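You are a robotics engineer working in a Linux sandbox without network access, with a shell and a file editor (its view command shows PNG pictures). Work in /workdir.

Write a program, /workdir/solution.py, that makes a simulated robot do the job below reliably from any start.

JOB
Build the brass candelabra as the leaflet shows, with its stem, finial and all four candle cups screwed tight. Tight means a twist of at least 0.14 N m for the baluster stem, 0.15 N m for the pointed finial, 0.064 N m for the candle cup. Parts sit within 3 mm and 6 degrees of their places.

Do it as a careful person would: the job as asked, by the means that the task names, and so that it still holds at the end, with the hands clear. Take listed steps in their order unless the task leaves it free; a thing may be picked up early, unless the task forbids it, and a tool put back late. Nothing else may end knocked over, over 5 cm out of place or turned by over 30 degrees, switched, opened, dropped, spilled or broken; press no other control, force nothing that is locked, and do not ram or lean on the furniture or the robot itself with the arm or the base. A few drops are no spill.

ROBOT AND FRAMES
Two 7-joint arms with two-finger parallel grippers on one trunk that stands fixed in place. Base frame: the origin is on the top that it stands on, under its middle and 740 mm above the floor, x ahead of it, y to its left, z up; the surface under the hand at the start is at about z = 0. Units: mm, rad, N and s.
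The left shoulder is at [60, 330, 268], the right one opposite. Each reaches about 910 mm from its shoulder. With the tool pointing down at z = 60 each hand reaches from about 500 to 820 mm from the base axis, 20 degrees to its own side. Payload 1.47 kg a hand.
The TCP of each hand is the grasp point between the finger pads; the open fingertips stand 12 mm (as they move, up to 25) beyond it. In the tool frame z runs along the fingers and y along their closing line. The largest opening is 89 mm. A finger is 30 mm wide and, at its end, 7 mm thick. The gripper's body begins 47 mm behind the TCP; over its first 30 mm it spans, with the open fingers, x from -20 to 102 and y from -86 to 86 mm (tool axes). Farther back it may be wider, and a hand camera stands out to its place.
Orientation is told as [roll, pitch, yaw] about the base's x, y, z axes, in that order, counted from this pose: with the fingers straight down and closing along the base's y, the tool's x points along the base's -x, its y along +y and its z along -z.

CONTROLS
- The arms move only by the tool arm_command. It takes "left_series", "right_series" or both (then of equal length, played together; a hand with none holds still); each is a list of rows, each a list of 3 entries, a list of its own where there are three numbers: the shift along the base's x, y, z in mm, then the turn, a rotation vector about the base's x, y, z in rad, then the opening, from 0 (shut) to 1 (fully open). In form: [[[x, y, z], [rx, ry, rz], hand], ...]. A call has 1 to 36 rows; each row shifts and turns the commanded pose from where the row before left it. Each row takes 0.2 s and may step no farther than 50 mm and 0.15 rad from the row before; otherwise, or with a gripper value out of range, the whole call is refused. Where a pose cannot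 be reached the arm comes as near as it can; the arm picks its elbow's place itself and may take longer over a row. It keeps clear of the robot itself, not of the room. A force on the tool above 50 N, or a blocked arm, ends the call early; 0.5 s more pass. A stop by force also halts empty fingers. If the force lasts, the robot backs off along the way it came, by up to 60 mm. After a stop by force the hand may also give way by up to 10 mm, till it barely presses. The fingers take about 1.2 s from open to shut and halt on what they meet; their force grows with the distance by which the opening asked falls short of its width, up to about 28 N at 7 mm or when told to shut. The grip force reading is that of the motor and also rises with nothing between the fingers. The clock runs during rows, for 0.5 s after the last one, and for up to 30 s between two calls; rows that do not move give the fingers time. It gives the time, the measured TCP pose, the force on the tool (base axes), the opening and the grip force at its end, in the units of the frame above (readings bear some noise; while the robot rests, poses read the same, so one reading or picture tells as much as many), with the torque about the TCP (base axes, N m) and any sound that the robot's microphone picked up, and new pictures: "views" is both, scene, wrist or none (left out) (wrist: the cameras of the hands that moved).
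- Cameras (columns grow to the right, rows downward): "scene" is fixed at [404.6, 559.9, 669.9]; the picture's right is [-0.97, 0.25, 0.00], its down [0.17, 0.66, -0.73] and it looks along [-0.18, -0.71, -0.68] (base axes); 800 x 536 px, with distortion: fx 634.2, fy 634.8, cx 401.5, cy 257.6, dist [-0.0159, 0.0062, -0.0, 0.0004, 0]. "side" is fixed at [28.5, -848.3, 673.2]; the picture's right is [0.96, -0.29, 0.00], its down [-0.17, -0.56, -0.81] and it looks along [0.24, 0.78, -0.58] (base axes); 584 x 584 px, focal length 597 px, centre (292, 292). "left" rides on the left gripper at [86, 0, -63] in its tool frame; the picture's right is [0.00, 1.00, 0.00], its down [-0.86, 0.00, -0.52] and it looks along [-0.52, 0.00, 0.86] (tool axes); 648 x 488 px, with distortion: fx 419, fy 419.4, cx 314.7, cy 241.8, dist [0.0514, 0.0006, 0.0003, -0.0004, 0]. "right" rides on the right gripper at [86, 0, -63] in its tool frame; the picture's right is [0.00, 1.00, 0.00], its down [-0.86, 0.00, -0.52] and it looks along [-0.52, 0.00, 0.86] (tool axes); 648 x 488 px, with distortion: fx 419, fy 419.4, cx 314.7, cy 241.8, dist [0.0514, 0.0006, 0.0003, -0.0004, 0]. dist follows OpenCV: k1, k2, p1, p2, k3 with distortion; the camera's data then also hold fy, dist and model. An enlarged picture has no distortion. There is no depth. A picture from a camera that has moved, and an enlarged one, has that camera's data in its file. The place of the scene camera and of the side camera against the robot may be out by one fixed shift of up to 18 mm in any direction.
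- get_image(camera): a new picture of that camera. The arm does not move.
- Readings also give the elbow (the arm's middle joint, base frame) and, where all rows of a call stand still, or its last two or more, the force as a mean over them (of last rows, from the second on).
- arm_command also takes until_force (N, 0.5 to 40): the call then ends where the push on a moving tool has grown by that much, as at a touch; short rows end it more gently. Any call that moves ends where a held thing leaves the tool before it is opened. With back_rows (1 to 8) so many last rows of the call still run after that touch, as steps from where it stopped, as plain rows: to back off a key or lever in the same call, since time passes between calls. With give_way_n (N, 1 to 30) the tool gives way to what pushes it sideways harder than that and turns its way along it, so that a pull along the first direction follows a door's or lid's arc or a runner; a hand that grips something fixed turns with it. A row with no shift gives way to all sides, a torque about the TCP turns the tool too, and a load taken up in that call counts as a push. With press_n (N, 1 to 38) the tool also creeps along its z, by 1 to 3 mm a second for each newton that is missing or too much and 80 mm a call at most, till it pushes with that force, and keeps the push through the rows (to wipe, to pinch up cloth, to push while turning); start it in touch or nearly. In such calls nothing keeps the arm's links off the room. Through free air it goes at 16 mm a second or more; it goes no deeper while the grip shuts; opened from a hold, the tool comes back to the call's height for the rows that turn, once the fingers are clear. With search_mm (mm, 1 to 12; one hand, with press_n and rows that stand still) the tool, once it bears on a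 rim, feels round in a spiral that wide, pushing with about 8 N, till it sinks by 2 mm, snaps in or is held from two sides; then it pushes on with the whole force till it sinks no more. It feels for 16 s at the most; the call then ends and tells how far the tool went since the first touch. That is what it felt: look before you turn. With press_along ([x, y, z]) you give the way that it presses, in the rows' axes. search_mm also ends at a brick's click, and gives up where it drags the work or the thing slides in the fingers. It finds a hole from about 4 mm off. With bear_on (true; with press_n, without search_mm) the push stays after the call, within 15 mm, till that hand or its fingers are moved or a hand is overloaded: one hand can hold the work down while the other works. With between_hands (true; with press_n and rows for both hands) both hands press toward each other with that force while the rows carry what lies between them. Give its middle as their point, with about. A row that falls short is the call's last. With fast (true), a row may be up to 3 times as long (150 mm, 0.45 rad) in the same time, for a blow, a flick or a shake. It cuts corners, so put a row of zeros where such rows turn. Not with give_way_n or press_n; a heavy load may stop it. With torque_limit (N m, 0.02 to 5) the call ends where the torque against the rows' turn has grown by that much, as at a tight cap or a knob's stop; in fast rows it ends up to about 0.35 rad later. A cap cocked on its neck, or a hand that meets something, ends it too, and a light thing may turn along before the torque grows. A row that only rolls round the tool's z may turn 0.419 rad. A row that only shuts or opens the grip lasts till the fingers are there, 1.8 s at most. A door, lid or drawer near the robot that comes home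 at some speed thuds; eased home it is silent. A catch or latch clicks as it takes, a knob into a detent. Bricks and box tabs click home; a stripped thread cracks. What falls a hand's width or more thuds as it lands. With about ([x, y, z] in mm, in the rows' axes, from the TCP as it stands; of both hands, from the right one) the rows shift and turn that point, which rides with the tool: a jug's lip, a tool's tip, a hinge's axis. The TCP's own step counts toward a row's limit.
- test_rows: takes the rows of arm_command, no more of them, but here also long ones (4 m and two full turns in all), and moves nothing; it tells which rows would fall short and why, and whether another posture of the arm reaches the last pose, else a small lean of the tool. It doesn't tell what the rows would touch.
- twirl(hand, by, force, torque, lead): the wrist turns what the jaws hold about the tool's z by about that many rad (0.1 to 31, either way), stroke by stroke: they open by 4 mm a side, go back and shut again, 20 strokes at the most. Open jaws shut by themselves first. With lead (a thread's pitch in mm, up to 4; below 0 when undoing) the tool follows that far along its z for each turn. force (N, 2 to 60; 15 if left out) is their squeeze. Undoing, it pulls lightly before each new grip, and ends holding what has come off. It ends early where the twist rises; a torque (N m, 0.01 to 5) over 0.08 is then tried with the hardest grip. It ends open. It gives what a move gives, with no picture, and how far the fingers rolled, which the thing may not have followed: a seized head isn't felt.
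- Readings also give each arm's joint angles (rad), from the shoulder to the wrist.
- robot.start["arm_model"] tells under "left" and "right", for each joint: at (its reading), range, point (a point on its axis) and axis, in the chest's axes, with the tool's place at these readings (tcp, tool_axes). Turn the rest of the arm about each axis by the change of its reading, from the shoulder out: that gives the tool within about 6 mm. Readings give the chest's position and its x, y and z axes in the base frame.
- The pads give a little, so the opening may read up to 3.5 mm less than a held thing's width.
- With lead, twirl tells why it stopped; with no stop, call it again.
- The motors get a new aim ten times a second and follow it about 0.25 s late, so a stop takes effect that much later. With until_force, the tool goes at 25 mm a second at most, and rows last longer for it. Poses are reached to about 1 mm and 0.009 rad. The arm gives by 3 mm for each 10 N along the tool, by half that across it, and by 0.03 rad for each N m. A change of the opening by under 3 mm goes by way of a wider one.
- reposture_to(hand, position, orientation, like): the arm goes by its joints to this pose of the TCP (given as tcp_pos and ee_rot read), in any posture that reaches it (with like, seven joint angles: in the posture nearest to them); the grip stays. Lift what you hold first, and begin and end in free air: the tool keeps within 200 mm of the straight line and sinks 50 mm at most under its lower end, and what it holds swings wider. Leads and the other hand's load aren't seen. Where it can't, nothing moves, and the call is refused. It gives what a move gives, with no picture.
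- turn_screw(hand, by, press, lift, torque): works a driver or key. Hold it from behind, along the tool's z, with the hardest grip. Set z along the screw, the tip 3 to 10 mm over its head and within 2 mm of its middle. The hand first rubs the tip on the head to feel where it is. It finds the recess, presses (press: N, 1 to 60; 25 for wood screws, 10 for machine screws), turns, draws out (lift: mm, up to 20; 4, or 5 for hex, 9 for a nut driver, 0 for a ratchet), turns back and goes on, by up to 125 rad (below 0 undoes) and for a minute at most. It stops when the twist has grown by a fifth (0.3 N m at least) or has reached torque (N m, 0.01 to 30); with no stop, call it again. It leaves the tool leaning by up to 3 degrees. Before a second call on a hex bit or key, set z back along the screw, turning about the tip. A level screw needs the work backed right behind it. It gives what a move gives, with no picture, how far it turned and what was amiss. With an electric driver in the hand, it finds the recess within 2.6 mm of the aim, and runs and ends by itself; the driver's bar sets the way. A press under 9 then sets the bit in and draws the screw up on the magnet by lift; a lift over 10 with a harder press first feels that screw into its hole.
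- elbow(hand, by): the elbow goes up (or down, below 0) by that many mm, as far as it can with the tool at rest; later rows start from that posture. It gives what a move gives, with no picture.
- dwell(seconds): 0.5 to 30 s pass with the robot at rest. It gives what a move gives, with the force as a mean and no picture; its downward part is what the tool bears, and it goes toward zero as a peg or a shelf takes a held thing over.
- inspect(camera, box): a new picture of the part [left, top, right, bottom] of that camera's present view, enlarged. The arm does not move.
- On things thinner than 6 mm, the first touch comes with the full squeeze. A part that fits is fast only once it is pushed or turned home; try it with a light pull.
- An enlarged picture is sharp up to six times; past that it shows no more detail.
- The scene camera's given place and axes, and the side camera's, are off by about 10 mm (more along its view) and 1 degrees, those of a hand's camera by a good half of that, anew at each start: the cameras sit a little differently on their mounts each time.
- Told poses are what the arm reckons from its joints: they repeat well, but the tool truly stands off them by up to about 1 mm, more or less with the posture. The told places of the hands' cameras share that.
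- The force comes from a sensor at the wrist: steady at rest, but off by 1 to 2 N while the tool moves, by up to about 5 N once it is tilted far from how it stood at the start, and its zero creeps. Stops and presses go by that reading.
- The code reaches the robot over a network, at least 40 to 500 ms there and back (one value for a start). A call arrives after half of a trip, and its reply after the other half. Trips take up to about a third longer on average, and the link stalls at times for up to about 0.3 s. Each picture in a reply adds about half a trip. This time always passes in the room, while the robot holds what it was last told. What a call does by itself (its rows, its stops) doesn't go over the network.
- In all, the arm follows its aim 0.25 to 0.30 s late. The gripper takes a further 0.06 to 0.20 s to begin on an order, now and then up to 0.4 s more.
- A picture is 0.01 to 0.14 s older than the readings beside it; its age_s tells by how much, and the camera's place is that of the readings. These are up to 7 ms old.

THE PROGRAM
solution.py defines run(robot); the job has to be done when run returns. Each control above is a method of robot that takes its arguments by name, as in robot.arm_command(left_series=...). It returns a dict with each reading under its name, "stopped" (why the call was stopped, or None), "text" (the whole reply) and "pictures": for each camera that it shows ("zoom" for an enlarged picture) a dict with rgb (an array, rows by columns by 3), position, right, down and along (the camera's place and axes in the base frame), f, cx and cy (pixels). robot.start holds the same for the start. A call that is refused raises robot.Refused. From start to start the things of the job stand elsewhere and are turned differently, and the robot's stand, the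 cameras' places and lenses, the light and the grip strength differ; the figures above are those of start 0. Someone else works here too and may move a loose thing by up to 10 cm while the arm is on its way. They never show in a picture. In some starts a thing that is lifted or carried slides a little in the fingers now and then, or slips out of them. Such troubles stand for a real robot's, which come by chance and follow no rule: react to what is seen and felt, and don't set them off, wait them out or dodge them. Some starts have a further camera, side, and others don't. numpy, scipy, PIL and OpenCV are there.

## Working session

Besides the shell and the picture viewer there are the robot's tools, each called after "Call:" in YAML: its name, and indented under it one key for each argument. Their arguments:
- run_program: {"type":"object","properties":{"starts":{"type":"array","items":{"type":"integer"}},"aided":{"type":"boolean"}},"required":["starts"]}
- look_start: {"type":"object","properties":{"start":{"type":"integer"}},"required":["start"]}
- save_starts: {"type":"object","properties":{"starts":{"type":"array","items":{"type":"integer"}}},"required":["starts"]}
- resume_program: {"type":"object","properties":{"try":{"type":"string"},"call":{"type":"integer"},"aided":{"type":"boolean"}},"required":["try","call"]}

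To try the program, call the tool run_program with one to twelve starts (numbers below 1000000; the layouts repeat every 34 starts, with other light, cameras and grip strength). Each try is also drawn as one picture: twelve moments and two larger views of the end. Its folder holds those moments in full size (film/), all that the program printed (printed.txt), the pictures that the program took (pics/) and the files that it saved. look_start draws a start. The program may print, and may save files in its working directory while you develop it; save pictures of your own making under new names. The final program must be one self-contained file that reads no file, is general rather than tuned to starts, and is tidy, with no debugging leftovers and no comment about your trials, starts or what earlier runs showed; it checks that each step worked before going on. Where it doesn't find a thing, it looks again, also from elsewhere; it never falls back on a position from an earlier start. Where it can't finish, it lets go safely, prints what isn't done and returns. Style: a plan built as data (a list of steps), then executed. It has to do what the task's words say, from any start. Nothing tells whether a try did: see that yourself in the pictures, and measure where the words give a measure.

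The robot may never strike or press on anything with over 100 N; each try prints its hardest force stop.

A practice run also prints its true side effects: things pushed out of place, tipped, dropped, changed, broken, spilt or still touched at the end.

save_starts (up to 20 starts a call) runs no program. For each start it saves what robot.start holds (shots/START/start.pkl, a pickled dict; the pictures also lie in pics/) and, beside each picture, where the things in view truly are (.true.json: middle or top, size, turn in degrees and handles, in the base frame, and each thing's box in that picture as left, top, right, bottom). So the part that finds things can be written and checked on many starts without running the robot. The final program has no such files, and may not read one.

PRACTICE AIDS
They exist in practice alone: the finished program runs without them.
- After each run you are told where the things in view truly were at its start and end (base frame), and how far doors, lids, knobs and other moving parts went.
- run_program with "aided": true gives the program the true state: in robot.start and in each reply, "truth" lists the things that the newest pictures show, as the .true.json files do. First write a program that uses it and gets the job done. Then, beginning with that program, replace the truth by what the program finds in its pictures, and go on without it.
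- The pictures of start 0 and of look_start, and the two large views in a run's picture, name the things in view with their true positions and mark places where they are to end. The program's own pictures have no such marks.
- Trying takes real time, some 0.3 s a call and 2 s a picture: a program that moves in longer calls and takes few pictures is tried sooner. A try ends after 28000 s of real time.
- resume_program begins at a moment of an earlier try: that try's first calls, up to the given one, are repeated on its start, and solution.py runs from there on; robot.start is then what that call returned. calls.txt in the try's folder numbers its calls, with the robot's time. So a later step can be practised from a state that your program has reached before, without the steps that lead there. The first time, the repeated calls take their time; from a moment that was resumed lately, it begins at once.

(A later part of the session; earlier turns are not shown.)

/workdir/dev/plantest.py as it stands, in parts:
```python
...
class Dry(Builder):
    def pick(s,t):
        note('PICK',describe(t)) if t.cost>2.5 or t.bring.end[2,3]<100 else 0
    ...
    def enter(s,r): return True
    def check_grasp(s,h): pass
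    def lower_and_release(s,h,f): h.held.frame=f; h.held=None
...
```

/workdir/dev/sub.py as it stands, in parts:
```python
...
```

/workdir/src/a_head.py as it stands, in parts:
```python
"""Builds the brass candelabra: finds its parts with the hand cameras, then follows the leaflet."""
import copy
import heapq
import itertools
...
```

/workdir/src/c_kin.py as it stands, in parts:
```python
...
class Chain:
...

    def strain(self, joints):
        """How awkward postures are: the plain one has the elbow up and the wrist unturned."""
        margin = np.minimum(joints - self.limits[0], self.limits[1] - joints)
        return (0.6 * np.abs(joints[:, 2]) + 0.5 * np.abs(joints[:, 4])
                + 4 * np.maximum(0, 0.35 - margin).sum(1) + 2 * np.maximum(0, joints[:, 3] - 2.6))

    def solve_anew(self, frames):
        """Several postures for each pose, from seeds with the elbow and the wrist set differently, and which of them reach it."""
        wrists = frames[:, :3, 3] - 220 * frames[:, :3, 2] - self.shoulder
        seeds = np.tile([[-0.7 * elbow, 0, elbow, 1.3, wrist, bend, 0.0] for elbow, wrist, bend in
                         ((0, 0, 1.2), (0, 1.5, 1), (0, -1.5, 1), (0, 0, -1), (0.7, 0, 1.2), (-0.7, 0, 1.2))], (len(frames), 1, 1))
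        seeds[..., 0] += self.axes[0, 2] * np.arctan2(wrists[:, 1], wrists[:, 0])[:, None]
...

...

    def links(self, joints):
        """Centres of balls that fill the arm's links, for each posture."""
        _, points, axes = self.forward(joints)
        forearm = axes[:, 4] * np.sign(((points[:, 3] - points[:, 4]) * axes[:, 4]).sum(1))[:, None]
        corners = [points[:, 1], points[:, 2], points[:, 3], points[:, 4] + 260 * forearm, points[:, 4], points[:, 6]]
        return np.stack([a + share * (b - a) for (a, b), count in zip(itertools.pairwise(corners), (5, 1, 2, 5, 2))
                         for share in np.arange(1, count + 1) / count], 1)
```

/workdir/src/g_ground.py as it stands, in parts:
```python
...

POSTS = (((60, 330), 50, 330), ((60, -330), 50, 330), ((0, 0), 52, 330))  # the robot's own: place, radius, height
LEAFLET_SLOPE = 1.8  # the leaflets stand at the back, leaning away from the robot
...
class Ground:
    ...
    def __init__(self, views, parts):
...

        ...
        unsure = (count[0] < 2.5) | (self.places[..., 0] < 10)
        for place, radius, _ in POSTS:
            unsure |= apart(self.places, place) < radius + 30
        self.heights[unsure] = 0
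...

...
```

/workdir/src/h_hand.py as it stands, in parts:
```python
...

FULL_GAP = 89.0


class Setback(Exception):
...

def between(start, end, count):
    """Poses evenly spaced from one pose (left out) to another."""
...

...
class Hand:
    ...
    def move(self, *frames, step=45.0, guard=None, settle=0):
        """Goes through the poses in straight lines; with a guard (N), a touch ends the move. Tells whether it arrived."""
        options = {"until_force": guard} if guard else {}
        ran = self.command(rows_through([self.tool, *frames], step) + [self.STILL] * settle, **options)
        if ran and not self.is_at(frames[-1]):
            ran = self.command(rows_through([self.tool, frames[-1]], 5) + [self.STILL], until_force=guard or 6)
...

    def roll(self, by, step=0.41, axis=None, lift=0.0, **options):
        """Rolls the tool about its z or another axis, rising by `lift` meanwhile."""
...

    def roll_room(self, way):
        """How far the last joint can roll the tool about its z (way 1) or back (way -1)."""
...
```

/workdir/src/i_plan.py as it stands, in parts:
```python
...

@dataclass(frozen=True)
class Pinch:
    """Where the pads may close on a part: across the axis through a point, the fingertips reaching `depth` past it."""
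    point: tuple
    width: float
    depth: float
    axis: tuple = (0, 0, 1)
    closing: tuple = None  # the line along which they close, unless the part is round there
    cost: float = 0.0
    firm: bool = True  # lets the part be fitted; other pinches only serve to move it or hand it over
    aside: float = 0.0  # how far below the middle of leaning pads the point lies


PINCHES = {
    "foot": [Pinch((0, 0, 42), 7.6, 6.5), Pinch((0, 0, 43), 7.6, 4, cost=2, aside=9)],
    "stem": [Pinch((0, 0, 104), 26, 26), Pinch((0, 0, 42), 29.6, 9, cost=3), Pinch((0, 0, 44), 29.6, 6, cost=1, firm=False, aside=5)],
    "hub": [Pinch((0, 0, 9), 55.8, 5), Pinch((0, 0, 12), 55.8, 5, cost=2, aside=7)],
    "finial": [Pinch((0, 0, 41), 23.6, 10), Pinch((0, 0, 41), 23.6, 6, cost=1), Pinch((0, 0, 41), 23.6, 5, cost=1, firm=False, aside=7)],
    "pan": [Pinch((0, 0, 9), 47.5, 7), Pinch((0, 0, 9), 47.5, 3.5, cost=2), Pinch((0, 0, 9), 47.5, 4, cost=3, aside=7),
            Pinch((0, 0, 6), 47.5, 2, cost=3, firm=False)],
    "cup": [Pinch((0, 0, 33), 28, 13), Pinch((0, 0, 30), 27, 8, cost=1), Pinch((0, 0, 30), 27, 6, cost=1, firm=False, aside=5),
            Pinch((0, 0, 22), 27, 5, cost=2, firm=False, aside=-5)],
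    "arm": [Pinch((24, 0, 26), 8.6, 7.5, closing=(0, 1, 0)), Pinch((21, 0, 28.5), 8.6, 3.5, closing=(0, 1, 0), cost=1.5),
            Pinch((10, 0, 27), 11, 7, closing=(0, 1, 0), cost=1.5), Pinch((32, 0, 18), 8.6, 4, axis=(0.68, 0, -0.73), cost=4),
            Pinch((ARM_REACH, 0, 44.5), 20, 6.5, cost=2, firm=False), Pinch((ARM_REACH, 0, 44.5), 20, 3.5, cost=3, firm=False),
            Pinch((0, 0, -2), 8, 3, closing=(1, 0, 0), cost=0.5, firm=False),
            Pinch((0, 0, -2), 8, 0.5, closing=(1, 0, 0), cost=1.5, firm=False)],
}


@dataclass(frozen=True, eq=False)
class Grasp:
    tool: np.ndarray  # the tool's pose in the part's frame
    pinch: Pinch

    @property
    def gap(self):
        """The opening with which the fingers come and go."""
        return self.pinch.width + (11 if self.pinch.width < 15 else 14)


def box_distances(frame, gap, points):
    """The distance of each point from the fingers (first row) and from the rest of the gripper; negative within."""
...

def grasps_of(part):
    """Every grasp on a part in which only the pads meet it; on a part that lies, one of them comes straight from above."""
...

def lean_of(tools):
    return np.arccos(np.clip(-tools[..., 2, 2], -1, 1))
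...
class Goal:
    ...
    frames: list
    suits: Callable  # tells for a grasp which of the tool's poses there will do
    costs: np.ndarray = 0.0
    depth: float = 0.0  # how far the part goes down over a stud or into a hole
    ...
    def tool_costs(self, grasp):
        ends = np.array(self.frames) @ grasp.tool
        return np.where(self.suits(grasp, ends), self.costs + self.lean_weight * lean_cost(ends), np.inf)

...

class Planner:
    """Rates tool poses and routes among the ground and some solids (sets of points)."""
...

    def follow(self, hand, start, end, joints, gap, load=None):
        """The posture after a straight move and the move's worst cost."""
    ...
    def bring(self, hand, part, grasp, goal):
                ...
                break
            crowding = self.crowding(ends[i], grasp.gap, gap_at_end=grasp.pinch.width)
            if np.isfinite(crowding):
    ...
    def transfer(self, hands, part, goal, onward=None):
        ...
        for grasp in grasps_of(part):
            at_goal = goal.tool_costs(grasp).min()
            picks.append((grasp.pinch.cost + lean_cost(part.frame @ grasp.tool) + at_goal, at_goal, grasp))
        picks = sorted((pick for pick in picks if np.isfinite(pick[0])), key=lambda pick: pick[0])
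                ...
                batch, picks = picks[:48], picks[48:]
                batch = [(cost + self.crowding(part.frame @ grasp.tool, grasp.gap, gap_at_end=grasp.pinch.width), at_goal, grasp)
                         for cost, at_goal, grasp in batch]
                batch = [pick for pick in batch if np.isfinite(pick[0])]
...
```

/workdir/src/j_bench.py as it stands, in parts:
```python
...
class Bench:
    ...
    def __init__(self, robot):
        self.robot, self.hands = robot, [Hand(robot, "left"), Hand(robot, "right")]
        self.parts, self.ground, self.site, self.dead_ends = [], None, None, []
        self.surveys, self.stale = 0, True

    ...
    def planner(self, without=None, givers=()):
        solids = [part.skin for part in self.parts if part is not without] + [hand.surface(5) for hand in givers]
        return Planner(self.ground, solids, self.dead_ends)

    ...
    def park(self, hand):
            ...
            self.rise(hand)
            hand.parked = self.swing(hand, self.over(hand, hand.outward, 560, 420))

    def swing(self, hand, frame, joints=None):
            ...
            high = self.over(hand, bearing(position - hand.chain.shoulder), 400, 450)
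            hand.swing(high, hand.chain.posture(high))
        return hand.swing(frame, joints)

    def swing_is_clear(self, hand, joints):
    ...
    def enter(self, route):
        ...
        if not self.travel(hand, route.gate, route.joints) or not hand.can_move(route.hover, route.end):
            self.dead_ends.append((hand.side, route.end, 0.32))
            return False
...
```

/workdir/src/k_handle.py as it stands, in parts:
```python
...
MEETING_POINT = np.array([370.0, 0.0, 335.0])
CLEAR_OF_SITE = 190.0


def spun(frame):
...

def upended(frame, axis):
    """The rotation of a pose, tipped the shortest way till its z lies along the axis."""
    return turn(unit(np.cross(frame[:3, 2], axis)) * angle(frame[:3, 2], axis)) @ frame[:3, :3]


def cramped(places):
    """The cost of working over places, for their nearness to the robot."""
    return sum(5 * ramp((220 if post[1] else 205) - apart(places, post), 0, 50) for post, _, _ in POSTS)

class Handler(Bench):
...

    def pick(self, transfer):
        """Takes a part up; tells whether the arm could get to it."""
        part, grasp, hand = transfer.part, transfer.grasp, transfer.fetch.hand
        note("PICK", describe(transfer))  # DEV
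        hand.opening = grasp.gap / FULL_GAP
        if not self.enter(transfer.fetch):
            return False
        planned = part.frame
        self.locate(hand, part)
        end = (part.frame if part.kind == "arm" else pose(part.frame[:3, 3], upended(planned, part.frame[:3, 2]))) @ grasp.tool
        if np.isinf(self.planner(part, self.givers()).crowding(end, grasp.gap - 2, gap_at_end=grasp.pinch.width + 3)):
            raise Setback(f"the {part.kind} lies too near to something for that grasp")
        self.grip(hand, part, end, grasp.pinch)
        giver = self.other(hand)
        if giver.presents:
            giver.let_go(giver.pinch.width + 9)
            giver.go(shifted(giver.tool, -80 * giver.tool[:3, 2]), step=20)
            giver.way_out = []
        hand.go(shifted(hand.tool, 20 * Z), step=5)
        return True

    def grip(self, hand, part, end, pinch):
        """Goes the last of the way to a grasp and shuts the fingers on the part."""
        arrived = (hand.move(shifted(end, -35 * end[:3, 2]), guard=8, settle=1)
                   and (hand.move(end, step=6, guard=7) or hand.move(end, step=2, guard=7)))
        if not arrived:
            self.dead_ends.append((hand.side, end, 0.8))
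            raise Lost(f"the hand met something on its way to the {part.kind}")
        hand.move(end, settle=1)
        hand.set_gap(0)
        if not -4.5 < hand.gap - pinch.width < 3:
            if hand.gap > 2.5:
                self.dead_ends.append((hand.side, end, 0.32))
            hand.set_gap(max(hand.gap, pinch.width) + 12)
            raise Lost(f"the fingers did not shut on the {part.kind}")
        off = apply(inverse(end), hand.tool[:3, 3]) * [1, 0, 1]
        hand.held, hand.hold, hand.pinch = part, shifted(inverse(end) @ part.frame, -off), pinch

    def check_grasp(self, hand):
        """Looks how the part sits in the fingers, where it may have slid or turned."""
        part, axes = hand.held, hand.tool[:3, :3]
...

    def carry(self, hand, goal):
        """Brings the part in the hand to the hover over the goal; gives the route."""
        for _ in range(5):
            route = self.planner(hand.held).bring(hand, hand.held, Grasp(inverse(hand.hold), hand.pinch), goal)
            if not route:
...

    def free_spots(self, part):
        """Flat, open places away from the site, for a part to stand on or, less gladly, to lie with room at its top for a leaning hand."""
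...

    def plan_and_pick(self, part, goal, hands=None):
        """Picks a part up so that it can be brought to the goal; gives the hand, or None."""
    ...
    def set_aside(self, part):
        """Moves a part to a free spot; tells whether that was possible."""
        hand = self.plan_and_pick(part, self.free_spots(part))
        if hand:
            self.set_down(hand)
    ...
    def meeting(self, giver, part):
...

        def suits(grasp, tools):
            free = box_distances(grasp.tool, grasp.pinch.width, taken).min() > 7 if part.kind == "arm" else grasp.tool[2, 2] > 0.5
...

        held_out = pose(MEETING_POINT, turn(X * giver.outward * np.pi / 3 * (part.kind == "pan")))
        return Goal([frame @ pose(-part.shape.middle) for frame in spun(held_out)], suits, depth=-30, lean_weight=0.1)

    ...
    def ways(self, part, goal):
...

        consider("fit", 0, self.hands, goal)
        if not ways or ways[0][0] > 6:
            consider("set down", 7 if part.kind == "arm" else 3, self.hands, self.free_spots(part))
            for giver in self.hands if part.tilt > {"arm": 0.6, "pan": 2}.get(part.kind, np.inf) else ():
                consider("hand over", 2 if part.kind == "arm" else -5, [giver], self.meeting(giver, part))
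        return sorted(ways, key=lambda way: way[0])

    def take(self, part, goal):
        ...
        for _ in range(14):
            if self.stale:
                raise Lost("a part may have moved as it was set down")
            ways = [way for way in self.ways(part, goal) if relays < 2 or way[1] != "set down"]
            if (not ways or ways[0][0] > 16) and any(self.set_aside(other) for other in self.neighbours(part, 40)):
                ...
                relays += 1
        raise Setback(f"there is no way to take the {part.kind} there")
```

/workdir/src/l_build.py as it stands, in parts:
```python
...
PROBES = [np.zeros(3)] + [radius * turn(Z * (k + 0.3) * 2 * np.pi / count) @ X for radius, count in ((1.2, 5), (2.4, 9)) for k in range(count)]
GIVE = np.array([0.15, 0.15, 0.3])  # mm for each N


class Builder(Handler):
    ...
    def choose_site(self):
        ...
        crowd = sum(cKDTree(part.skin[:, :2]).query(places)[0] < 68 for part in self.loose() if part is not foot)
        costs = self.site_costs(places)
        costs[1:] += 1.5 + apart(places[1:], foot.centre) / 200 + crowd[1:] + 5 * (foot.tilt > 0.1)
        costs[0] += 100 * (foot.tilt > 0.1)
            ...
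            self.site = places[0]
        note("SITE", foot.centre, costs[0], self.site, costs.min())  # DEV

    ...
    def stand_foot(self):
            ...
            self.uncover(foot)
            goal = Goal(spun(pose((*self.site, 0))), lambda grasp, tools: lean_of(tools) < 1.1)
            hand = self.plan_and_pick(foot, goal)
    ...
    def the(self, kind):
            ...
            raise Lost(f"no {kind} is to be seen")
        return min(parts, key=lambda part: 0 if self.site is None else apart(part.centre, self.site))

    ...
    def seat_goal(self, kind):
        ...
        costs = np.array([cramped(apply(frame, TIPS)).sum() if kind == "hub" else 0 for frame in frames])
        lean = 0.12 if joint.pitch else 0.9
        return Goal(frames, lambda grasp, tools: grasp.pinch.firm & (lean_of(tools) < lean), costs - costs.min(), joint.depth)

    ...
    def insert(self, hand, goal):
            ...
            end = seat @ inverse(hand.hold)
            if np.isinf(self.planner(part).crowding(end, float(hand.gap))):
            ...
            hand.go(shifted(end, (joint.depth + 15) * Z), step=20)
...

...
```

```bash
cd /workdir && cp -r src dev/src_012 && cat > /tmp/e1.py <<'E'
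exec(open('/workdir/dev/sub.py').read())
# --- kinematics
fn('c_kin','    def strain(','    def solve_anew','''    def strain(self, joints):
        """How awkward postures are: the plain one has the elbow up and the wrist bent, but not turned."""
        margin = np.minimum(joints - self.limits[0], self.limits[1] - joints)
        return (0.6 * np.abs(joints[:, 2]) + 0.5 * np.abs(joints[:, 4]) + 3 * np.maximum(0, np.abs(joints[:, 4]) - 2)
                + 4 * np.maximum(0, 0.4 - joints[:, 5]) + 50 * (joints[:, 5] < 0.1)
                + 4 * np.maximum(0, 0.35 - margin).sum(1) + np.maximum(0, joints[:, 3] - 2.6))

''')
sub('c_kin',"((0, 0, 1.2), (0, 1.5, 1), (0, -1.5, 1), (0, 0, -1), (0.7, 0, 1.2), (-0.7, 0, 1.2))","((0, 0, 1.2), (0, 1.5, 1), (0, -1.5, 1), (0.7, 0, 1.2), (-0.7, 0, 1.2))")
fn('c_kin','    def links(',None,'''    def links(self, joints):
        """For each posture, the centres of balls that fill the arm's links from the elbow on, then the gripper and its camera."""
        tools, points, axes = self.forward(joints)
        forearm = axes[:, 4] * np.sign(((points[:, 3] - points[:, 4]) * axes[:, 4]).sum(1))[:, None]
        corners = [points[:, 2], points[:, 3], points[:, 4] + 260 * forearm, points[:, 4], points[:, 6]]
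        balls = [a + share * (b - a) for (a, b), count in zip(itertools.pairwise(corners), (1, 2, 5, 2))
                 for share in np.arange(1, count + 1) / count]
        return np.stack(balls + [tools[:, :3] @ point for point in ((0, 0, -110, 1), (86, 0, -80, 1))], 1)
''')
# --- ground
sub('g_ground',"POSTS = (((60, 330), 50, 330), ((60, -330), 50, 330), ((0, 0), 52, 330))  # the robot's own: place, radius, height",
 "POSTS = {(60, 330): 68, (60, -330): 68, (0, 0): 52}  # the robot's own, and how far from their axes it keeps its grippers")
sub('g_ground',"""        for place, radius, _ in POSTS:
            unsure |= apart(self.places, place) < radius + 30""","""        for place in POSTS:
            unsure |= apart(self.places, place) < 82""")
# --- hand
sub('h_hand','''        options = {"until_force": guard} if guard else {}
''','''        options = {"until_force": guard} if guard else {}
        step = min(step, 25) if self.held and self.held.kind == HEAVY else step
''')
sub('h_hand','''FULL_GAP = 89.0
''','''FULL_GAP = 89.0
HEAVY, HEAVY_REACH = "foot", 740  # the part that is near the arm's payload, and how far from the shoulder it is carried
''')
fn('h_hand','    def roll(self','    def roll_room','''    def roll(self, by, step=0.41, axis=None, lift=None, **options):
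        """Rolls the tool about its z or another axis, rising by `lift` first."""
        axis, count = self.tool[:3, 2] if axis is None else axis, int(abs(by) / step) + 1
        rise = [] if lift is None else [(lift * Z, np.zeros(3))]
        return self.command(rise + [(np.zeros(3), axis * by / count)] * count + [self.STILL], **options)

''')
sub('h_hand','''def between(start''','''def lowest_points(tool, gap):
    """The heights of the lowest point of the fingers, as they shut from this gap, and of the rest of the gripper."""
    boxes = gripper_boxes(gap)[:8]
    boxes[0, 1, 2] = fingertip(max(gap - 14, 0))
    heights = tool[2, 3] + (boxes * [tool[2, 0], -abs(tool[2, 1]), tool[2, 2]]).min(1).sum(1)
    return heights[:2].min(), heights[2:].min()


def between(start''')
E
python3 /tmp/e1.py; cat dev/guardfit.py | head -40; grep -n "ramp" src/d_view.py | head -3; cat dev/lib.py
```

```text
exec(open('/workdir/dev/data.py').read())
import re
start=pickle.load(open('/workdir/shots/0/start.pkl','rb')); CH={s:Chain(start,s) for s in ('left','right')}
def data():
  for run in ('013_start0','013_start1'):
    for d in pickle.load(open(f'/workdir/runs/{run}/guard.pkl','rb')):
        m=re.search(r'\(row (\d): (.*?); short by ([\d.]+) mm and ([\d.]+)',d['text'])
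        if not m or m[1]!='3' or d['tag'][0][-1]==720: continue
        F=d['frames']; u=unit((F[1]-F[2])[:3,3]); e=shifted(F[2],u*float(m[3])); ch=CH[d['side']]; q=d['joints']
        t=ch.forward(q[None])[0][0]
        for a,b in itertools.pairwise([t,F[0],F[1],e]):
            for f in between(a,b,12): q=ch.solve(f[None],q[None],8)[0][0]
        yield d,e,q,m[2]
if __name__=='__main__':
  np.set_printoptions(precision=2,suppress=True,linewidth=200)
  for d,e,q,why in data():
    if d['tag'][0][0]=='far' and d['tag'][3] in(45,-45,-90): continue
    if d['tag'][0][0]=='near' and (d['tag'][1]>0 or d['tag'][3]==-90): continue
    post=np.array([0,0]) if d['tag'][0][0]=='mid' else np.array([60,330]); ch=CH[d['side']]
    dist=lambda p:np.hypot(apart(p,post),np.maximum(p[...,2]-268,0))
    L=ch.links(q[None])[0]; ax=apply(e,np.outer([0,-50,-100,-150,-200,-250],Z)); g=apply(e,gripper_points(22,8,slice(7))); c=apply(e,np.array([86,0,-80.]))
    print(d['tag'][0][:2],d['tag'][1:],'r%.0f'%apart(e[:3,3],post),'L',dist(L[8:]).round().astype(int),'ax',dist(ax).round().astype(int),'g%.0f cam%.0f'%(dist(g).min(),dist(c)),'q',q[[1,3,4,5]].round(1),why[-8:])
7:def ramp(values, low, high):
76:        needed = 0.55 * np.maximum(red, 0) * ramp(-np.float32(self.rgb[..., 0]), -235, -170)
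77:        hue = ramp(yellow - needed, 0.03, 0.14) * ramp(self.rgb[..., 1], 22, 42) * ramp(red, -0.1, -0.03)
import glob,os,sys,pickle,time
for _f in sorted(glob.glob('/workdir/src/*.py')): exec(compile(open(_f).read(),_f,'exec'))
np.set_printoptions(precision=2,suppress=True,linewidth=170)
```

```bash
cd /workdir && cat > /tmp/e2.py <<'E'
exec(open('/workdir/dev/sub.py').read())
fn('i_plan','@dataclass(frozen=True)\nclass Pinch','def box_distances','''@dataclass(frozen=True)
class Pinch:
    """Where the pads may close on a part: across the axis through a point, the fingertips reaching `depth` past it."""
    point: tuple
    width: float
    depth: float
    cost: float = 0.0
    use: str = "fit"  # "pass" serves to hand the part over or to move it, "move" only to move it
    spare: float = 1.0  # how much of the depth may be given up to keep the fingers off the table
    axis: tuple = (0, 0, 1)
    closing: tuple = None  # the line along which the pads close, unless the part is round there
    play: float = 0.0  # how far that line may be turned about the axis
    offset: tuple = (0, 0, 0)  # from the point to the middle of the pads
    aside: float = 0.0  # how far below the middle of leaning pads the point lies


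FLANKS, SLOPE, COLLAR = (0, 1, 0), (0.68, 0, -0.73), (ARM_REACH, 0, 44.5)
PINCHES = {
    "foot": [Pinch((0, 0, 42), 7.6, 6.5), Pinch((0, 0, 43), 7.6, 4, 2, aside=9)],
    "stem": [Pinch((0, 0, 104), 26, 26), Pinch((0, 0, 42), 29.6, 9, 3), Pinch((0, 0, 44), 29.6, 6, 1, "move", aside=5)],
    "hub": [Pinch((0, 0, 9), 55.8, 5), Pinch((0, 0, 12), 55.8, 5, 2, aside=7)],
    "finial": [Pinch((0, 0, 41), 23.6, 10, spare=4), Pinch((0, 0, 41), 23.6, 6, 1), Pinch((0, 0, 41), 23.6, 5, 1, "move", aside=7)],
    "pan": [Pinch((0, 0, 9), 47.5, 7), Pinch((0, 0, 9), 47.5, 3.5, 2), Pinch((0, 0, 9), 47.5, 4, 3, aside=7),
            Pinch((0, 0, 6), 47.5, 2, 3, "pass")],
    "cup": [Pinch((0, 0, 33), 28, 13), Pinch((0, 0, 30), 27, 8, 1, spare=2), Pinch((0, 0, 30), 27, 6, 1, "move", aside=5),
            Pinch((0, 0, 22), 27, 5, 2, "move", aside=-5)],
    "arm": [Pinch((24, 0, 26), 8.6, 7.5, closing=FLANKS), Pinch((21, 0, 28.5), 8.6, 3.5, 1.5, closing=FLANKS),
            Pinch((10, 0, 27), 11, 7, 1, "move", closing=FLANKS),
            Pinch((0, 0, 7), 8, 3.5, 0, "pass", 3, closing=(1, 0, 0), offset=(0, 0, -10)),
            Pinch(COLLAR, 20, 7, 1.5, "pass", 4, closing=(1, 0, 0), play=0.8),
            Pinch(COLLAR, 20, 7, 2, "pass", 4, closing=(1, 0, 0), play=0.8, aside=8),
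            Pinch((32, 0, 18), 9, 5, 2, "move", 2.5, axis=SLOPE), Pinch((32, 0, 18), 9, 3.5, 3, "move", 2, axis=SLOPE, aside=10),
            Pinch((0, 0, 16), 31.8, 3.5, 3, "move", 3.2, axis=FLANKS, closing=(0, 0, 1), offset=(-8, 0, 0))],
}
RACK_PLATE = 6.0  # what a part lies on may be so high without showing on the map


@dataclass(frozen=True, eq=False)
class Grasp:
    tool: np.ndarray  # the tool's pose in the part's frame
    pinch: Pinch
    cost: float = 0.0

    @property
    def gap(self):
        """The opening with which the fingers come and go."""
        return self.pinch.width + (11 if self.pinch.width < 15 else 14)


''')
fn('i_plan','def grasps_of','def lean_of','''def backed_off(tool, by):
    return shifted(tool, -by * tool[:3, 2])


def excess_depth(tool, gap, floor=0.0):
    """How far a tool has to back off for its fingers to stay clear of the floor."""
    return max(0, floor + 1.2 - lowest_points(tool, gap)[0]) / max(-tool[2, 2], 0.1)


def grasps_of(part):
    """Every grasp on a part in which only the pads meet it; on a part that lies, one of them comes straight from above."""
    grasps, up, lies, skin = [], part.frame[2, :3], np.sin(part.tilt) > 0.3, part.skin
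    for pinch in PINCHES[part.kind]:
        axis = unit(np.array(pinch.axis, float))
        first = np.array(pinch.closing, float) if pinch.closing else unit(np.cross(axis, up)) if lies else Y
        tipped = np.arctan2(np.cross(axis, up) @ first, axis @ up) if lies else 0.0
        floor = np.clip(skin[apart(skin, apply(part.frame, np.array(pinch.point))) < 30, 2].min() - 1, 0, RACK_PLATE)
        sides = [side for side in STEPS_ROUND if not pinch.closing or abs(np.sin(side)) < np.sin(pinch.play + 0.01)]
        for side, lean in itertools.product(sides, STEPS_ROUND):
            closing = turn(axis * side) @ first
            along = turn(closing * (lean + tipped * (1 if closing @ first > 0 else -1))) @ -axis
            if along @ up > -0.45:
                continue
            across = np.cross(closing, along)
            tcp = (pinch.point - along * (fingertip(pinch.width) - pinch.depth)
                   + across * (across @ pinch.offset + pinch.aside * np.sign(across @ up)))
            grasp = Grasp(pose(tcp, np.c_[across, closing, along]), pinch)
            back = excess_depth(part.frame @ grasp.tool, grasp.gap, floor)
            hides_peg = part.kind == "arm" and pinch.use == "fit" and across @ X > 0
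            grasp = Grasp(backed_off(grasp.tool, back), pinch, pinch.cost + 0.4 * back + 1.2 * hides_peg)
            if back < pinch.spare and box_distances(grasp.tool, grasp.gap, part.shape.skin).min() > 1.5:
                grasps.append(grasp)
    return grasps


def only(condition):
    """A cost that rules out whatever does not meet the condition."""
    return np.where(condition, 0.0, np.inf)


''')
sub('i_plan','''    suits: Callable  # tells for a grasp which of the tool's poses there will do
''','''    rate: Callable  # gives for a grasp what each of the tool's poses there costs besides
''')
sub('i_plan','''        return np.where(self.suits(grasp, ends), self.costs + self.lean_weight * lean_cost(ends), np.inf)''',
'''        return self.costs + self.rate(grasp, ends) + self.lean_weight * lean_cost(ends)''')
fn('i_plan','class Planner:','    def follow(','''def guarded_axes(hand):
    """Upright axes that the robot keeps an arm away from (place, lowest and highest point): its posts and its other shoulder.

    With each, the room needed by the balls of the forearm and the wrist, by the gripper and by the camera.
    """
    posts = [(place, 0, 268, [108] * 6 + [135, 0, 0]) if place[1] else (place, 0, 330, [90] * 7 + [0, 0]) for place in POSTS]
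    return posts + [((135, -330 * hand.outward), 268, 400, [105] * 7 + [116, 90])]


class Planner:
    """Rates tool poses and routes among the ground and some solids (sets of points)."""

    def __init__(self, ground, solids, dead_ends, misses, reach):
        self.dead_ends, self.misses, self.reach = dead_ends, misses, reach
        ring = np.c_[np.cos(STEPS_ROUND), np.sin(STEPS_ROUND)]
        self.posts = cKDTree(np.concatenate([np.insert(place + radius * ring, 2, z, 1) for place, radius in POSTS.items()
                                             for z in range(10, 330, 12)]))
        self.hard = cKDTree(np.concatenate(solids + [[-1e3 * X]]))
        self.soft = cKDTree(ground.points)
        self.room = cKDTree(np.concatenate(solids + [ground.points]))

    def crowding(self, frame, gap, load=None):
        """The cost of having the gripper (with the points of a load) at a pose; infinite where it would hit a part or the table."""
        fingers, body = lowest_points(frame, gap)
        if fingers < 0.6 or body < 12:
            return np.inf
        cost = 0.0
        for tree, hit in ((self.hard, np.inf), (self.posts, np.inf), (self.soft, 4.0)):
            near = tree.data[tree.query_ball_point(apply(frame, np.array([15, 0, -100])), 175)]
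            if len(near):
                margins = box_distances(frame, gap, near) - np.array([[1.0], [5.0]])
                worst = margins.min()
                cost += 2 * max(0, 1 - max(worst, 0) / 8) ** 2 + (hit * (0.5 + np.sum(margins < -1) / 8) if worst < 0 else 0)
            if load is not None and tree is not self.posts and tree.query(apply(frame, load), distance_upper_bound=5)[0].min() < 5:
                cost += 1.5 * hit
        return cost

    def misgivings(self, tool):
        """The cost of a grasp for being like those that have failed."""
        return sum(1 + 2.5 * (abs(tool[:3, 1] @ miss[:3, 1]) > 0.9) for miss in self.misses if length((tool - miss)[:3, 3]) < 20)

    def posture_costs(self, hand, joints):
        """The cost of each posture: its strain, and how near the links come to the table, the things on it and the robot."""
        links = hand.chain.links(joints)
        room = np.minimum(self.room.query(links[:, :-2], distance_upper_bound=100)[0], links[:, :-2, 2]).min(1)
        cost = hand.chain.strain(joints) + only(room > 58) + np.maximum(0, 85 - room) / 10
        for place, low, high, needed in guarded_axes(hand):
            heights = links[:, 3:, 2]
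            spare = (np.hypot(apart(links[:, 3:], place), heights - np.clip(heights, low, high)) - needed).min(1)
            cost += only(spare > 0) + np.maximum(0, 18 - spare) / 6
        return cost + only((cost < 50) & (apart(links[:, -2], hand.chain.shoulder) < self.reach))

    def postures(self, hand, frames):
        """The best posture for each tool pose, and its cost."""
        frames = np.array(frames)
        joints, reached = hand.chain.solve_anew(frames)
        costs = np.full(reached.shape, np.inf)
        if reached.any():
            costs[reached] = self.posture_costs(hand, joints[reached])
        best, costs = joints[np.arange(len(frames)), costs.argmin(1)], costs.min(1)
        for side, end in self.dead_ends:
            near = (np.linalg.norm((frames - end)[:, :3, 3], axis=1) < 40) & (side == hand.side)
            costs += near * 1.0 + only(~near | ((frames * end)[:, :3, :3].sum((1, 2)) < 1 + 2 * np.cos(0.32)))
        return best, costs

''')
sub('i_plan',"self.crowding(ends[i], grasp.gap, gap_at_end=grasp.pinch.width)","self.crowding(ends[i], grasp.gap)")
sub('i_plan',"""            at_goal = goal.tool_costs(grasp).min()
            picks.append((grasp.pinch.cost + lean_cost(part.frame @ grasp.tool) + at_goal, at_goal, grasp))""",
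"""            tool, at_goal = part.frame @ grasp.tool, goal.tool_costs(grasp).min()
            picks.append((grasp.cost + lean_cost(tool) + self.misgivings(tool) + at_goal, at_goal, grasp))""")
sub('i_plan',"""                batch = [(cost + self.crowding(part.frame @ grasp.tool, grasp.gap, gap_at_end=grasp.pinch.width), at_goal, grasp)
                         for cost, at_goal, grasp in batch]""","""                batch = [(cost + self.crowding(part.frame @ grasp.tool, grasp.gap), at_goal, grasp) for cost, at_goal, grasp in batch]""")

# --- bench
sub('j_bench',"""        self.parts, self.ground, self.site, self.dead_ends = [], None, None, []
""","""        self.parts, self.ground, self.site = [], None, None
        self.dead_ends, self.misses = [], []  # tool poses that a hand could not get to, and those of grasps that failed
""")
sub('j_bench',"return Planner(self.ground, solids, self.dead_ends)","return Planner(self.ground, solids, self.dead_ends, self.misses, HEAVY_REACH if without and without.kind == HEAVY else np.inf)")
sub('j_bench',"self.over(hand, hand.outward, 560, 420)","self.over(hand, 1.6 * hand.outward, 560, 420)")
sub('j_bench',"""            hand.swing(high, hand.chain.posture(high))
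        return hand.swing(frame, joints)
""","""            if not hand.swing(high, hand.chain.posture(high)) and hand.can_move(high):
                hand.move(high)
        return hand.swing(frame, joints) or (hand.tool[2, 3] > 400 and hand.can_move(frame) and hand.move(frame))
""")
sub('j_bench',"self.dead_ends.append((hand.side, route.end, 0.32))","self.dead_ends.append((hand.side, route.end))")

# --- handling
sub('k_handle','''def upended(frame, axis):
    """The rotation of a pose, tipped the shortest way till its z lies along the axis."""
    return turn(unit(np.cross(frame[:3, 2], axis)) * angle(frame[:3, 2], axis)) @ frame[:3, :3]
''','''def upended(frame, axis, own=Z):
    """The rotation of a pose, tipped the shortest way till its z, or another line of its own, lies along the axis."""
    line = frame[:3, :3] @ own
    return turn(unit(np.cross(line, axis)) * angle(line, axis)) @ frame[:3, :3]
''')
sub('k_handle',"for post, _, _ in POSTS)","for post in POSTS)")
fn('k_handle','    def pick(','    def check_grasp','''    def pick(self, transfer):
        """Takes a part up; tells whether that could be done as planned."""
        part, grasp, hand = transfer.part, transfer.grasp, transfer.fetch.hand
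        note("PICK", describe(transfer))  # DEV
        hand.opening = grasp.gap / FULL_GAP
        if not self.enter(transfer.fetch):
            return False
        planned = part.frame
        self.locate(hand, part)
        end = (part.frame if part.kind == "arm" else pose(part.frame[:3, 3], upended(planned, part.frame[:3, 2]))) @ grasp.tool
        back = excess_depth(end, grasp.gap)
        if back > 2 or np.isinf(self.planner(part, self.givers()).crowding(backed_off(end, back), grasp.gap - 2)):
            note("TOO NEAR", back)  # DEV
            return False
        self.grip(hand, part, backed_off(end, back), grasp.pinch)
        giver = self.other(hand)
        if giver.presents:
            giver.let_go(giver.pinch.width + 9)
            giver.go(backed_off(giver.tool, 80), step=20)
            giver.way_out = []
        hand.go(shifted(hand.tool, 20 * Z), step=5)
        return True

    def grip(self, hand, part, end, pinch):
        """Goes the last of the way to a grasp, or till the fingertips touch just short of it, and shuts the fingers on the part."""
        near, rest = hand.move(backed_off(end, 35), guard=8, settle=1), hand.force
        if near and (hand.move(end, step=6, guard=7) or hand.move(end, step=2, guard=7)):
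            hand.move(end, settle=1)
        elif near and (end - hand.tool)[:3, 3] @ end[:3, 2] < 4:
            pressing = max(0, (rest - hand.force) @ end[:3, 2])
            hand.command([(-(0.7 + GIVE[2] * pressing) * end[:3, 2], np.zeros(3)), Hand.STILL])
        else:
            self.misses.append(end)
            raise Setback(f"the hand met something on its way to the {part.kind}")
        hand.set_gap(0)
        if not (max(2.5, pinch.width - 4.5) < hand.gap < pinch.width + (3 if pinch.use == "fit" else 4.5)):
            self.misses.append(end)
            note("GAP", hand.gap)  # DEV
            hand.set_gap(max(hand.gap, pinch.width) + 12)
            raise Setback(f"the fingers did not shut on the {part.kind}")
        off = apply(inverse(end), hand.tool[:3, 3]) * [1, 0, 1]
        hand.held, hand.hold, hand.pinch = part, shifted(inverse(end) @ part.frame, -off), pinch

''')
sub('k_handle','''CLEAR_OF_SITE = 190.0
''','''CLEAR_OF_SITE = 190.0
GIVE = np.array([0.15, 0.15, 0.3])  # mm for each N
''')
sub('l_build','''GIVE = np.array([0.15, 0.15, 0.3])  # mm for each N
''','')
sub('k_handle',"Grasp(inverse(hand.hold), hand.pinch), goal)","self.grasp_of(hand), goal)")
sub('k_handle','''    def carry(''','''    def grasp_of(self, hand):
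        return Grasp(inverse(hand.hold), hand.pinch)

    def carry(''')
fn('k_handle','    def free_spots','    def plan_and_pick','''    def rests(self, part):
        """The rotations in which a part may be set down, each with a cost; last of all, as it hangs from an upright tool."""
        rests = [(np.eye(3), 0)]
        if part.kind == "arm":
            rests += [(upended(np.eye(4), Z, unit(side * Y + 0.14 * Z)), 3) for side in (1, -1)]
        elif part.tilt > 0.3:
            rests += [(upended(part.frame, X) if part.kind == "cup" and part.tilt > 2.2 else part.frame[:3, :3], 8)]
        return rests + [(TOOL_DOWN @ hand.hold[:3, :3], 15) for hand in self.hands if hand.held is part]

    def free_spots(self, part):
        """Flat, open places away from the site and from where a part is, with room at its top for a leaning hand if it lies."""
        places, radius = self.ground.places[::5, ::5].reshape(-1, 2), part.shape.skin[:, :2].std(0).max() * 1.7
        others = cKDTree(np.concatenate([other.skin[:, :2] for other in self.parts if other is not part] + [[(-1e3, 0)]]))
        space, room = others.query(places)[0] - radius, self.ground.at(self.ground.room, places) - radius
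        costs = (cramped(places) + cramped(places - [30, 0]) + 2 * ramp(60 - space, 0, 45) + ramp(35 - room, 0, 25)
                 + 3 * ramp(170 - self.ground.at(self.ground.elbow_room, places), 0, 80) + apart(places, part.centre) / 1000
                 + 2 * ramp(CLEAR_OF_SITE + radius + 15 - apart(places, self.site), 0, 40) + 2 * ramp(places[:, 0], 480, 560)
                 + sum(0.8 * ramp(apart(places, hand.chain.shoulder), 580, 680) for hand in self.hands)
                 + sum(2 * (apart(places, miss[:3, 3]) < 70) for miss in self.misses))
        costs[(space < 15) | (room < 8) | (apart(places, self.site) < CLEAR_OF_SITE - 25 + radius)] = 100
        frames, frame_costs = [], []
        for _ in range(4):
            best = costs.argmin()
            for rotation, extra in self.rests(part):
                lowest = (part.shape.points @ rotation[2]).min()
                resting = pose(-np.r_[(rotation @ part.shape.middle)[:2], lowest - 1.5 * (extra > 0)], rotation)
                for frame in spun(pose((*places[best], 0)))[::2]:
                    beyond = apply(frame @ resting, np.outer((70, 110, 150), Z))[:, :2]
                    tight = ramp(60 - np.minimum(others.query(beyond)[0], self.ground.at(self.ground.room, beyond)), 0, 60).sum()
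                    frames.append(frame @ resting)
                    frame_costs.append(costs[best] + extra + tight * (extra > 4))
            costs[apart(places, places[best]) < 120] = 100
        may_topple = np.array([part.kind == "arm" and frame[2, 2] > 0.99 for frame in frames])
        return Goal(frames, lambda grasp, tools: only(lean_of(tools) < 1.1) + 3 * may_topple * (grasp.pinch.closing != FLANKS),
                    np.array(frame_costs))

    def lower_and_release(self, hand, frame):
        """Sets the part in the hand down on the table, in this pose."""
        part = hand.held
        end = frame @ inverse(hand.hold)
        hand.go(shifted(end, 25 * Z), settle=1)
        hand.move(shifted(end, 5 * Z), step=4, guard=6)
        for _ in range(3):
            hand.move(shifted(end, -5 * Z), step=1.5, guard=4)
            if hand.tool[2, 3] < end[2, 3] + 2.5:
                break
        hand.let_go(hand.pinch.width + 12)
        part.frame = shifted(part.frame, -part.skin[:, 2].min() * Z)
        self.rise(hand)

    def set_down(self, hand):
        self.lower_and_release(hand, self.carry(hand, self.free_spots(hand.held)).goal)

    def troubles(self, part):
        """How often things have gone wrong with a part where it is."""
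        return sum(apart(miss[:3, 3], part.centre) < part.shape.span / 2 + 5 for miss in self.misses)

''')
sub('k_handle','''        hand = self.plan_and_pick(part, self.free_spots(part))
''','''        hand = self.plan_and_pick(part, self.free_spots(part)) if self.troubles(part) < 4 else None
''')
fn('k_handle','        def suits(grasp','        held_out =','''        def rate(grasp, tools):
            free = box_distances(grasp.tool, grasp.pinch.width, taken).min() > 4.5 if part.kind == "arm" else grasp.tool[2, 2] > 0.5
            return only((giver.held is part or (free and grasp.pinch.use == "pass")) & (tools[:, 1, 2] * giver.outward < -0.55))

''')
sub('k_handle',"spun(held_out)], suits,","spun(held_out)], rate,")
fn('k_handle','        consider("fit", 0','        return sorted(ways','''        consider("fit", 0, self.hands, goal)
        if not ways or ways[0][0] > 6:
            consider("set down", 4 if part.kind == "arm" else 3, self.hands, self.free_spots(part))
            for giver in self.hands if part.kind == "arm" or (part.kind == "pan" and part.tilt > 2) else ():
                consider("hand over", -5 if part.kind == "pan" else 1 if part.tilt > 0.6 else 6, [giver], self.meeting(giver, part))
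''')
sub('k_handle','''            if self.stale:
                raise Lost("a part may have moved as it was set down")
''','')
sub('k_handle','''        raise Setback(f"there is no way to take the {part.kind} there")''','''        self.misses.append(pose(part.centre))
        raise Setback(f"there is no way to take the {part.kind} there")''')

# --- building
fn('l_build','        costs = self.site_costs(places)\n','        note("SITE"','''        costs, lifted = self.site_costs(places), Goal(spun(pose(foot.frame[:3, 3] + 60 * Z)), lambda grasp, tools: 0)
        carried = np.any([(apart(places, hand.chain.shoulder) < HEAVY_REACH - 20)
                          & bool(self.planner(foot).transfer([hand], foot, lifted)) for hand in self.hands], 0)
        costs[1:] += (1.5 + apart(places, foot.centre) / 200 + crowd + 50 * ~carried)[1:]
        costs[0] += 100 * (foot.tilt > 0.1)
        self.site = places[costs.argmin()]
''')
sub('l_build',"lambda grasp, tools: lean_of(tools) < 1.1)","lambda grasp, tools: only(lean_of(tools) < 1.1))")
sub('l_build',"key=lambda part: 0 if self.site is None else apart(part.centre, self.site))","key=lambda part: (self.troubles(part), 0 if self.site is None else apart(part.centre, self.site)))")
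sub('l_build','''        lean = 0.12 if joint.pitch else 0.9
        return Goal(frames, lambda grasp, tools: grasp.pinch.firm & (lean_of(tools) < lean), costs - costs.min(), joint.depth)''',
'''        lean = 0.15 if joint.pitch or kind == "arm" else 0.9
        return Goal(frames, lambda grasp, tools: only((grasp.pinch.use == "fit") & (lean_of(tools) < lean)), costs - costs.min(), joint.depth)''')
sub('l_build','''            if np.isinf(self.planner(part).crowding(end, float(hand.gap))):
                raise Setback(f"the hand has no room at the seat of the {part.kind}")''','''            if np.isinf(self.planner(part).crowding(end, float(hand.gap)) + goal.tool_costs(self.grasp_of(hand)).min()):
                raise Setback(f"the {part.kind} cannot be fitted as it is held")''')
sub('l_build','''            hand.command([(np.zeros(3), -Z * np.clip((aim - twists[-1]) / 3, 0.025, 0.07)), Hand.STILL, Hand.STILL])''',
'''            by = np.clip((aim - twists[-1]) / 3, 0.025, 0.07) if twists[-1] < aim else 0
            hand.command([(np.zeros(3), -Z * by), Hand.STILL, Hand.STILL])''')
sub('l_build',"lambda grasp, tools: True, depth=joint.depth)","lambda grasp, tools: 0, depth=joint.depth)")
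sub('l_build',"hand.let_go(Grasp(None, hand.pinch).gap)","hand.let_go(self.grasp_of(hand).gap)")
fn('l_build','    def perform(','PLAN = [','''    def give_up(self):
        """Lowers what is still held till it touches something, lets it go, and takes the hands out of the way."""
        for hand in self.hands:
            with contextlib.suppress(Setback, self.robot.Refused):
                if hand.held:
                    hand.move(shifted(hand.tool, -hand.held.skin[:, 2].min() * Z), step=5, guard=6)
                    hand.let_go(hand.gap + 14)
                self.park(hand)

    def perform(self, action, *arguments):
        """Does one step of the plan, starting it anew after a setback; tells whether it is done."""
        for attempt in range(1, TRIES + 1):
            try:
                self.free_hands()
                if self.stale and action not in ("make_room", "withdraw"):
                    self.take_stock()
                getattr(self, action)(*arguments)
                return True
            except (Setback, self.robot.Refused) as setback:
                print(f"{action}{arguments}: {setback}")
                note("SETBACK", action, arguments, setback)  # DEV
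                self.stale |= isinstance(setback, Lost) or attempt % 4 == 0
                if attempt % 5 == 0:
                    self.dead_ends.clear()
        return False


TRIES = 14
''')
sub('l_build','''            builder.perform("withdraw")
''','''            if not builder.perform("withdraw"):
                builder.give_up()
''')
sub('a_head','import copy\n','import contextlib\nimport copy\n')
E
python3 /tmp/e2.py; grep -n "gap_at_end\|\.firm\|suits" src/*.py dev/hooks.py dev/plantest.py; cat dev/tumble.py
```

```text
src/k_handle.py:229:        """Gets a part into a hand, by a grasp that suits the goal; gives the hand."""
import sys
__name__='x'
exec(open('/workdir/dev/plantest.py').read())
d=sys.argv[1]; rng=np.random.default_rng(int(sys.argv[2]))
P=pickle.load(open(f'/workdir/runs/{d}/parts.pkl','rb')); g=pickle.load(open(f'/workdir/runs/{d}/ground.pkl','rb'))
g.elbow_room=g.STEP*ndimage.distance_transform_edt(~(np.pad(np.zeros_like(g.heights[:-1,1:-1]>0),((0,1),(1,1)),constant_values=True)|ndimage.binary_opening(g.heights>130,iterations=2)))
def lay(p,t):
    pl=g.places.reshape(-1,2); others=cKDTree(np.concatenate([q.skin[:,:2] for q in P if q is not p]))
    ok=pl[(g.room.ravel()>p.shape.span/2)&(others.query(pl)[0]>p.shape.span/2+5)&(pl[:,0]>200)&(pl[:,0]<470)&(abs(pl[:,1])<400)]
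    R=turn(Z*rng.uniform(0,7))@turn(X*t); p.frame=pose(np.r_[ok[rng.integers(len(ok))]-(R@p.shape.middle)[:2],-(p.shape.points@R.T)[:,2].min()],R)
    print('laid',p.kind,p.centre,t)
k=lambda kind:[p for p in P if p.kind==kind]
lay(k('pan')[0],np.pi); lay(k('cup')[0],np.pi); lay(k('cup')[1],1.52); lay(k('stem')[0],1.59); lay(k('finial')[0],1.53); lay(k('arm')[0],1.45); lay(k('arm')[1],-1.45)
dry(P,g)
```

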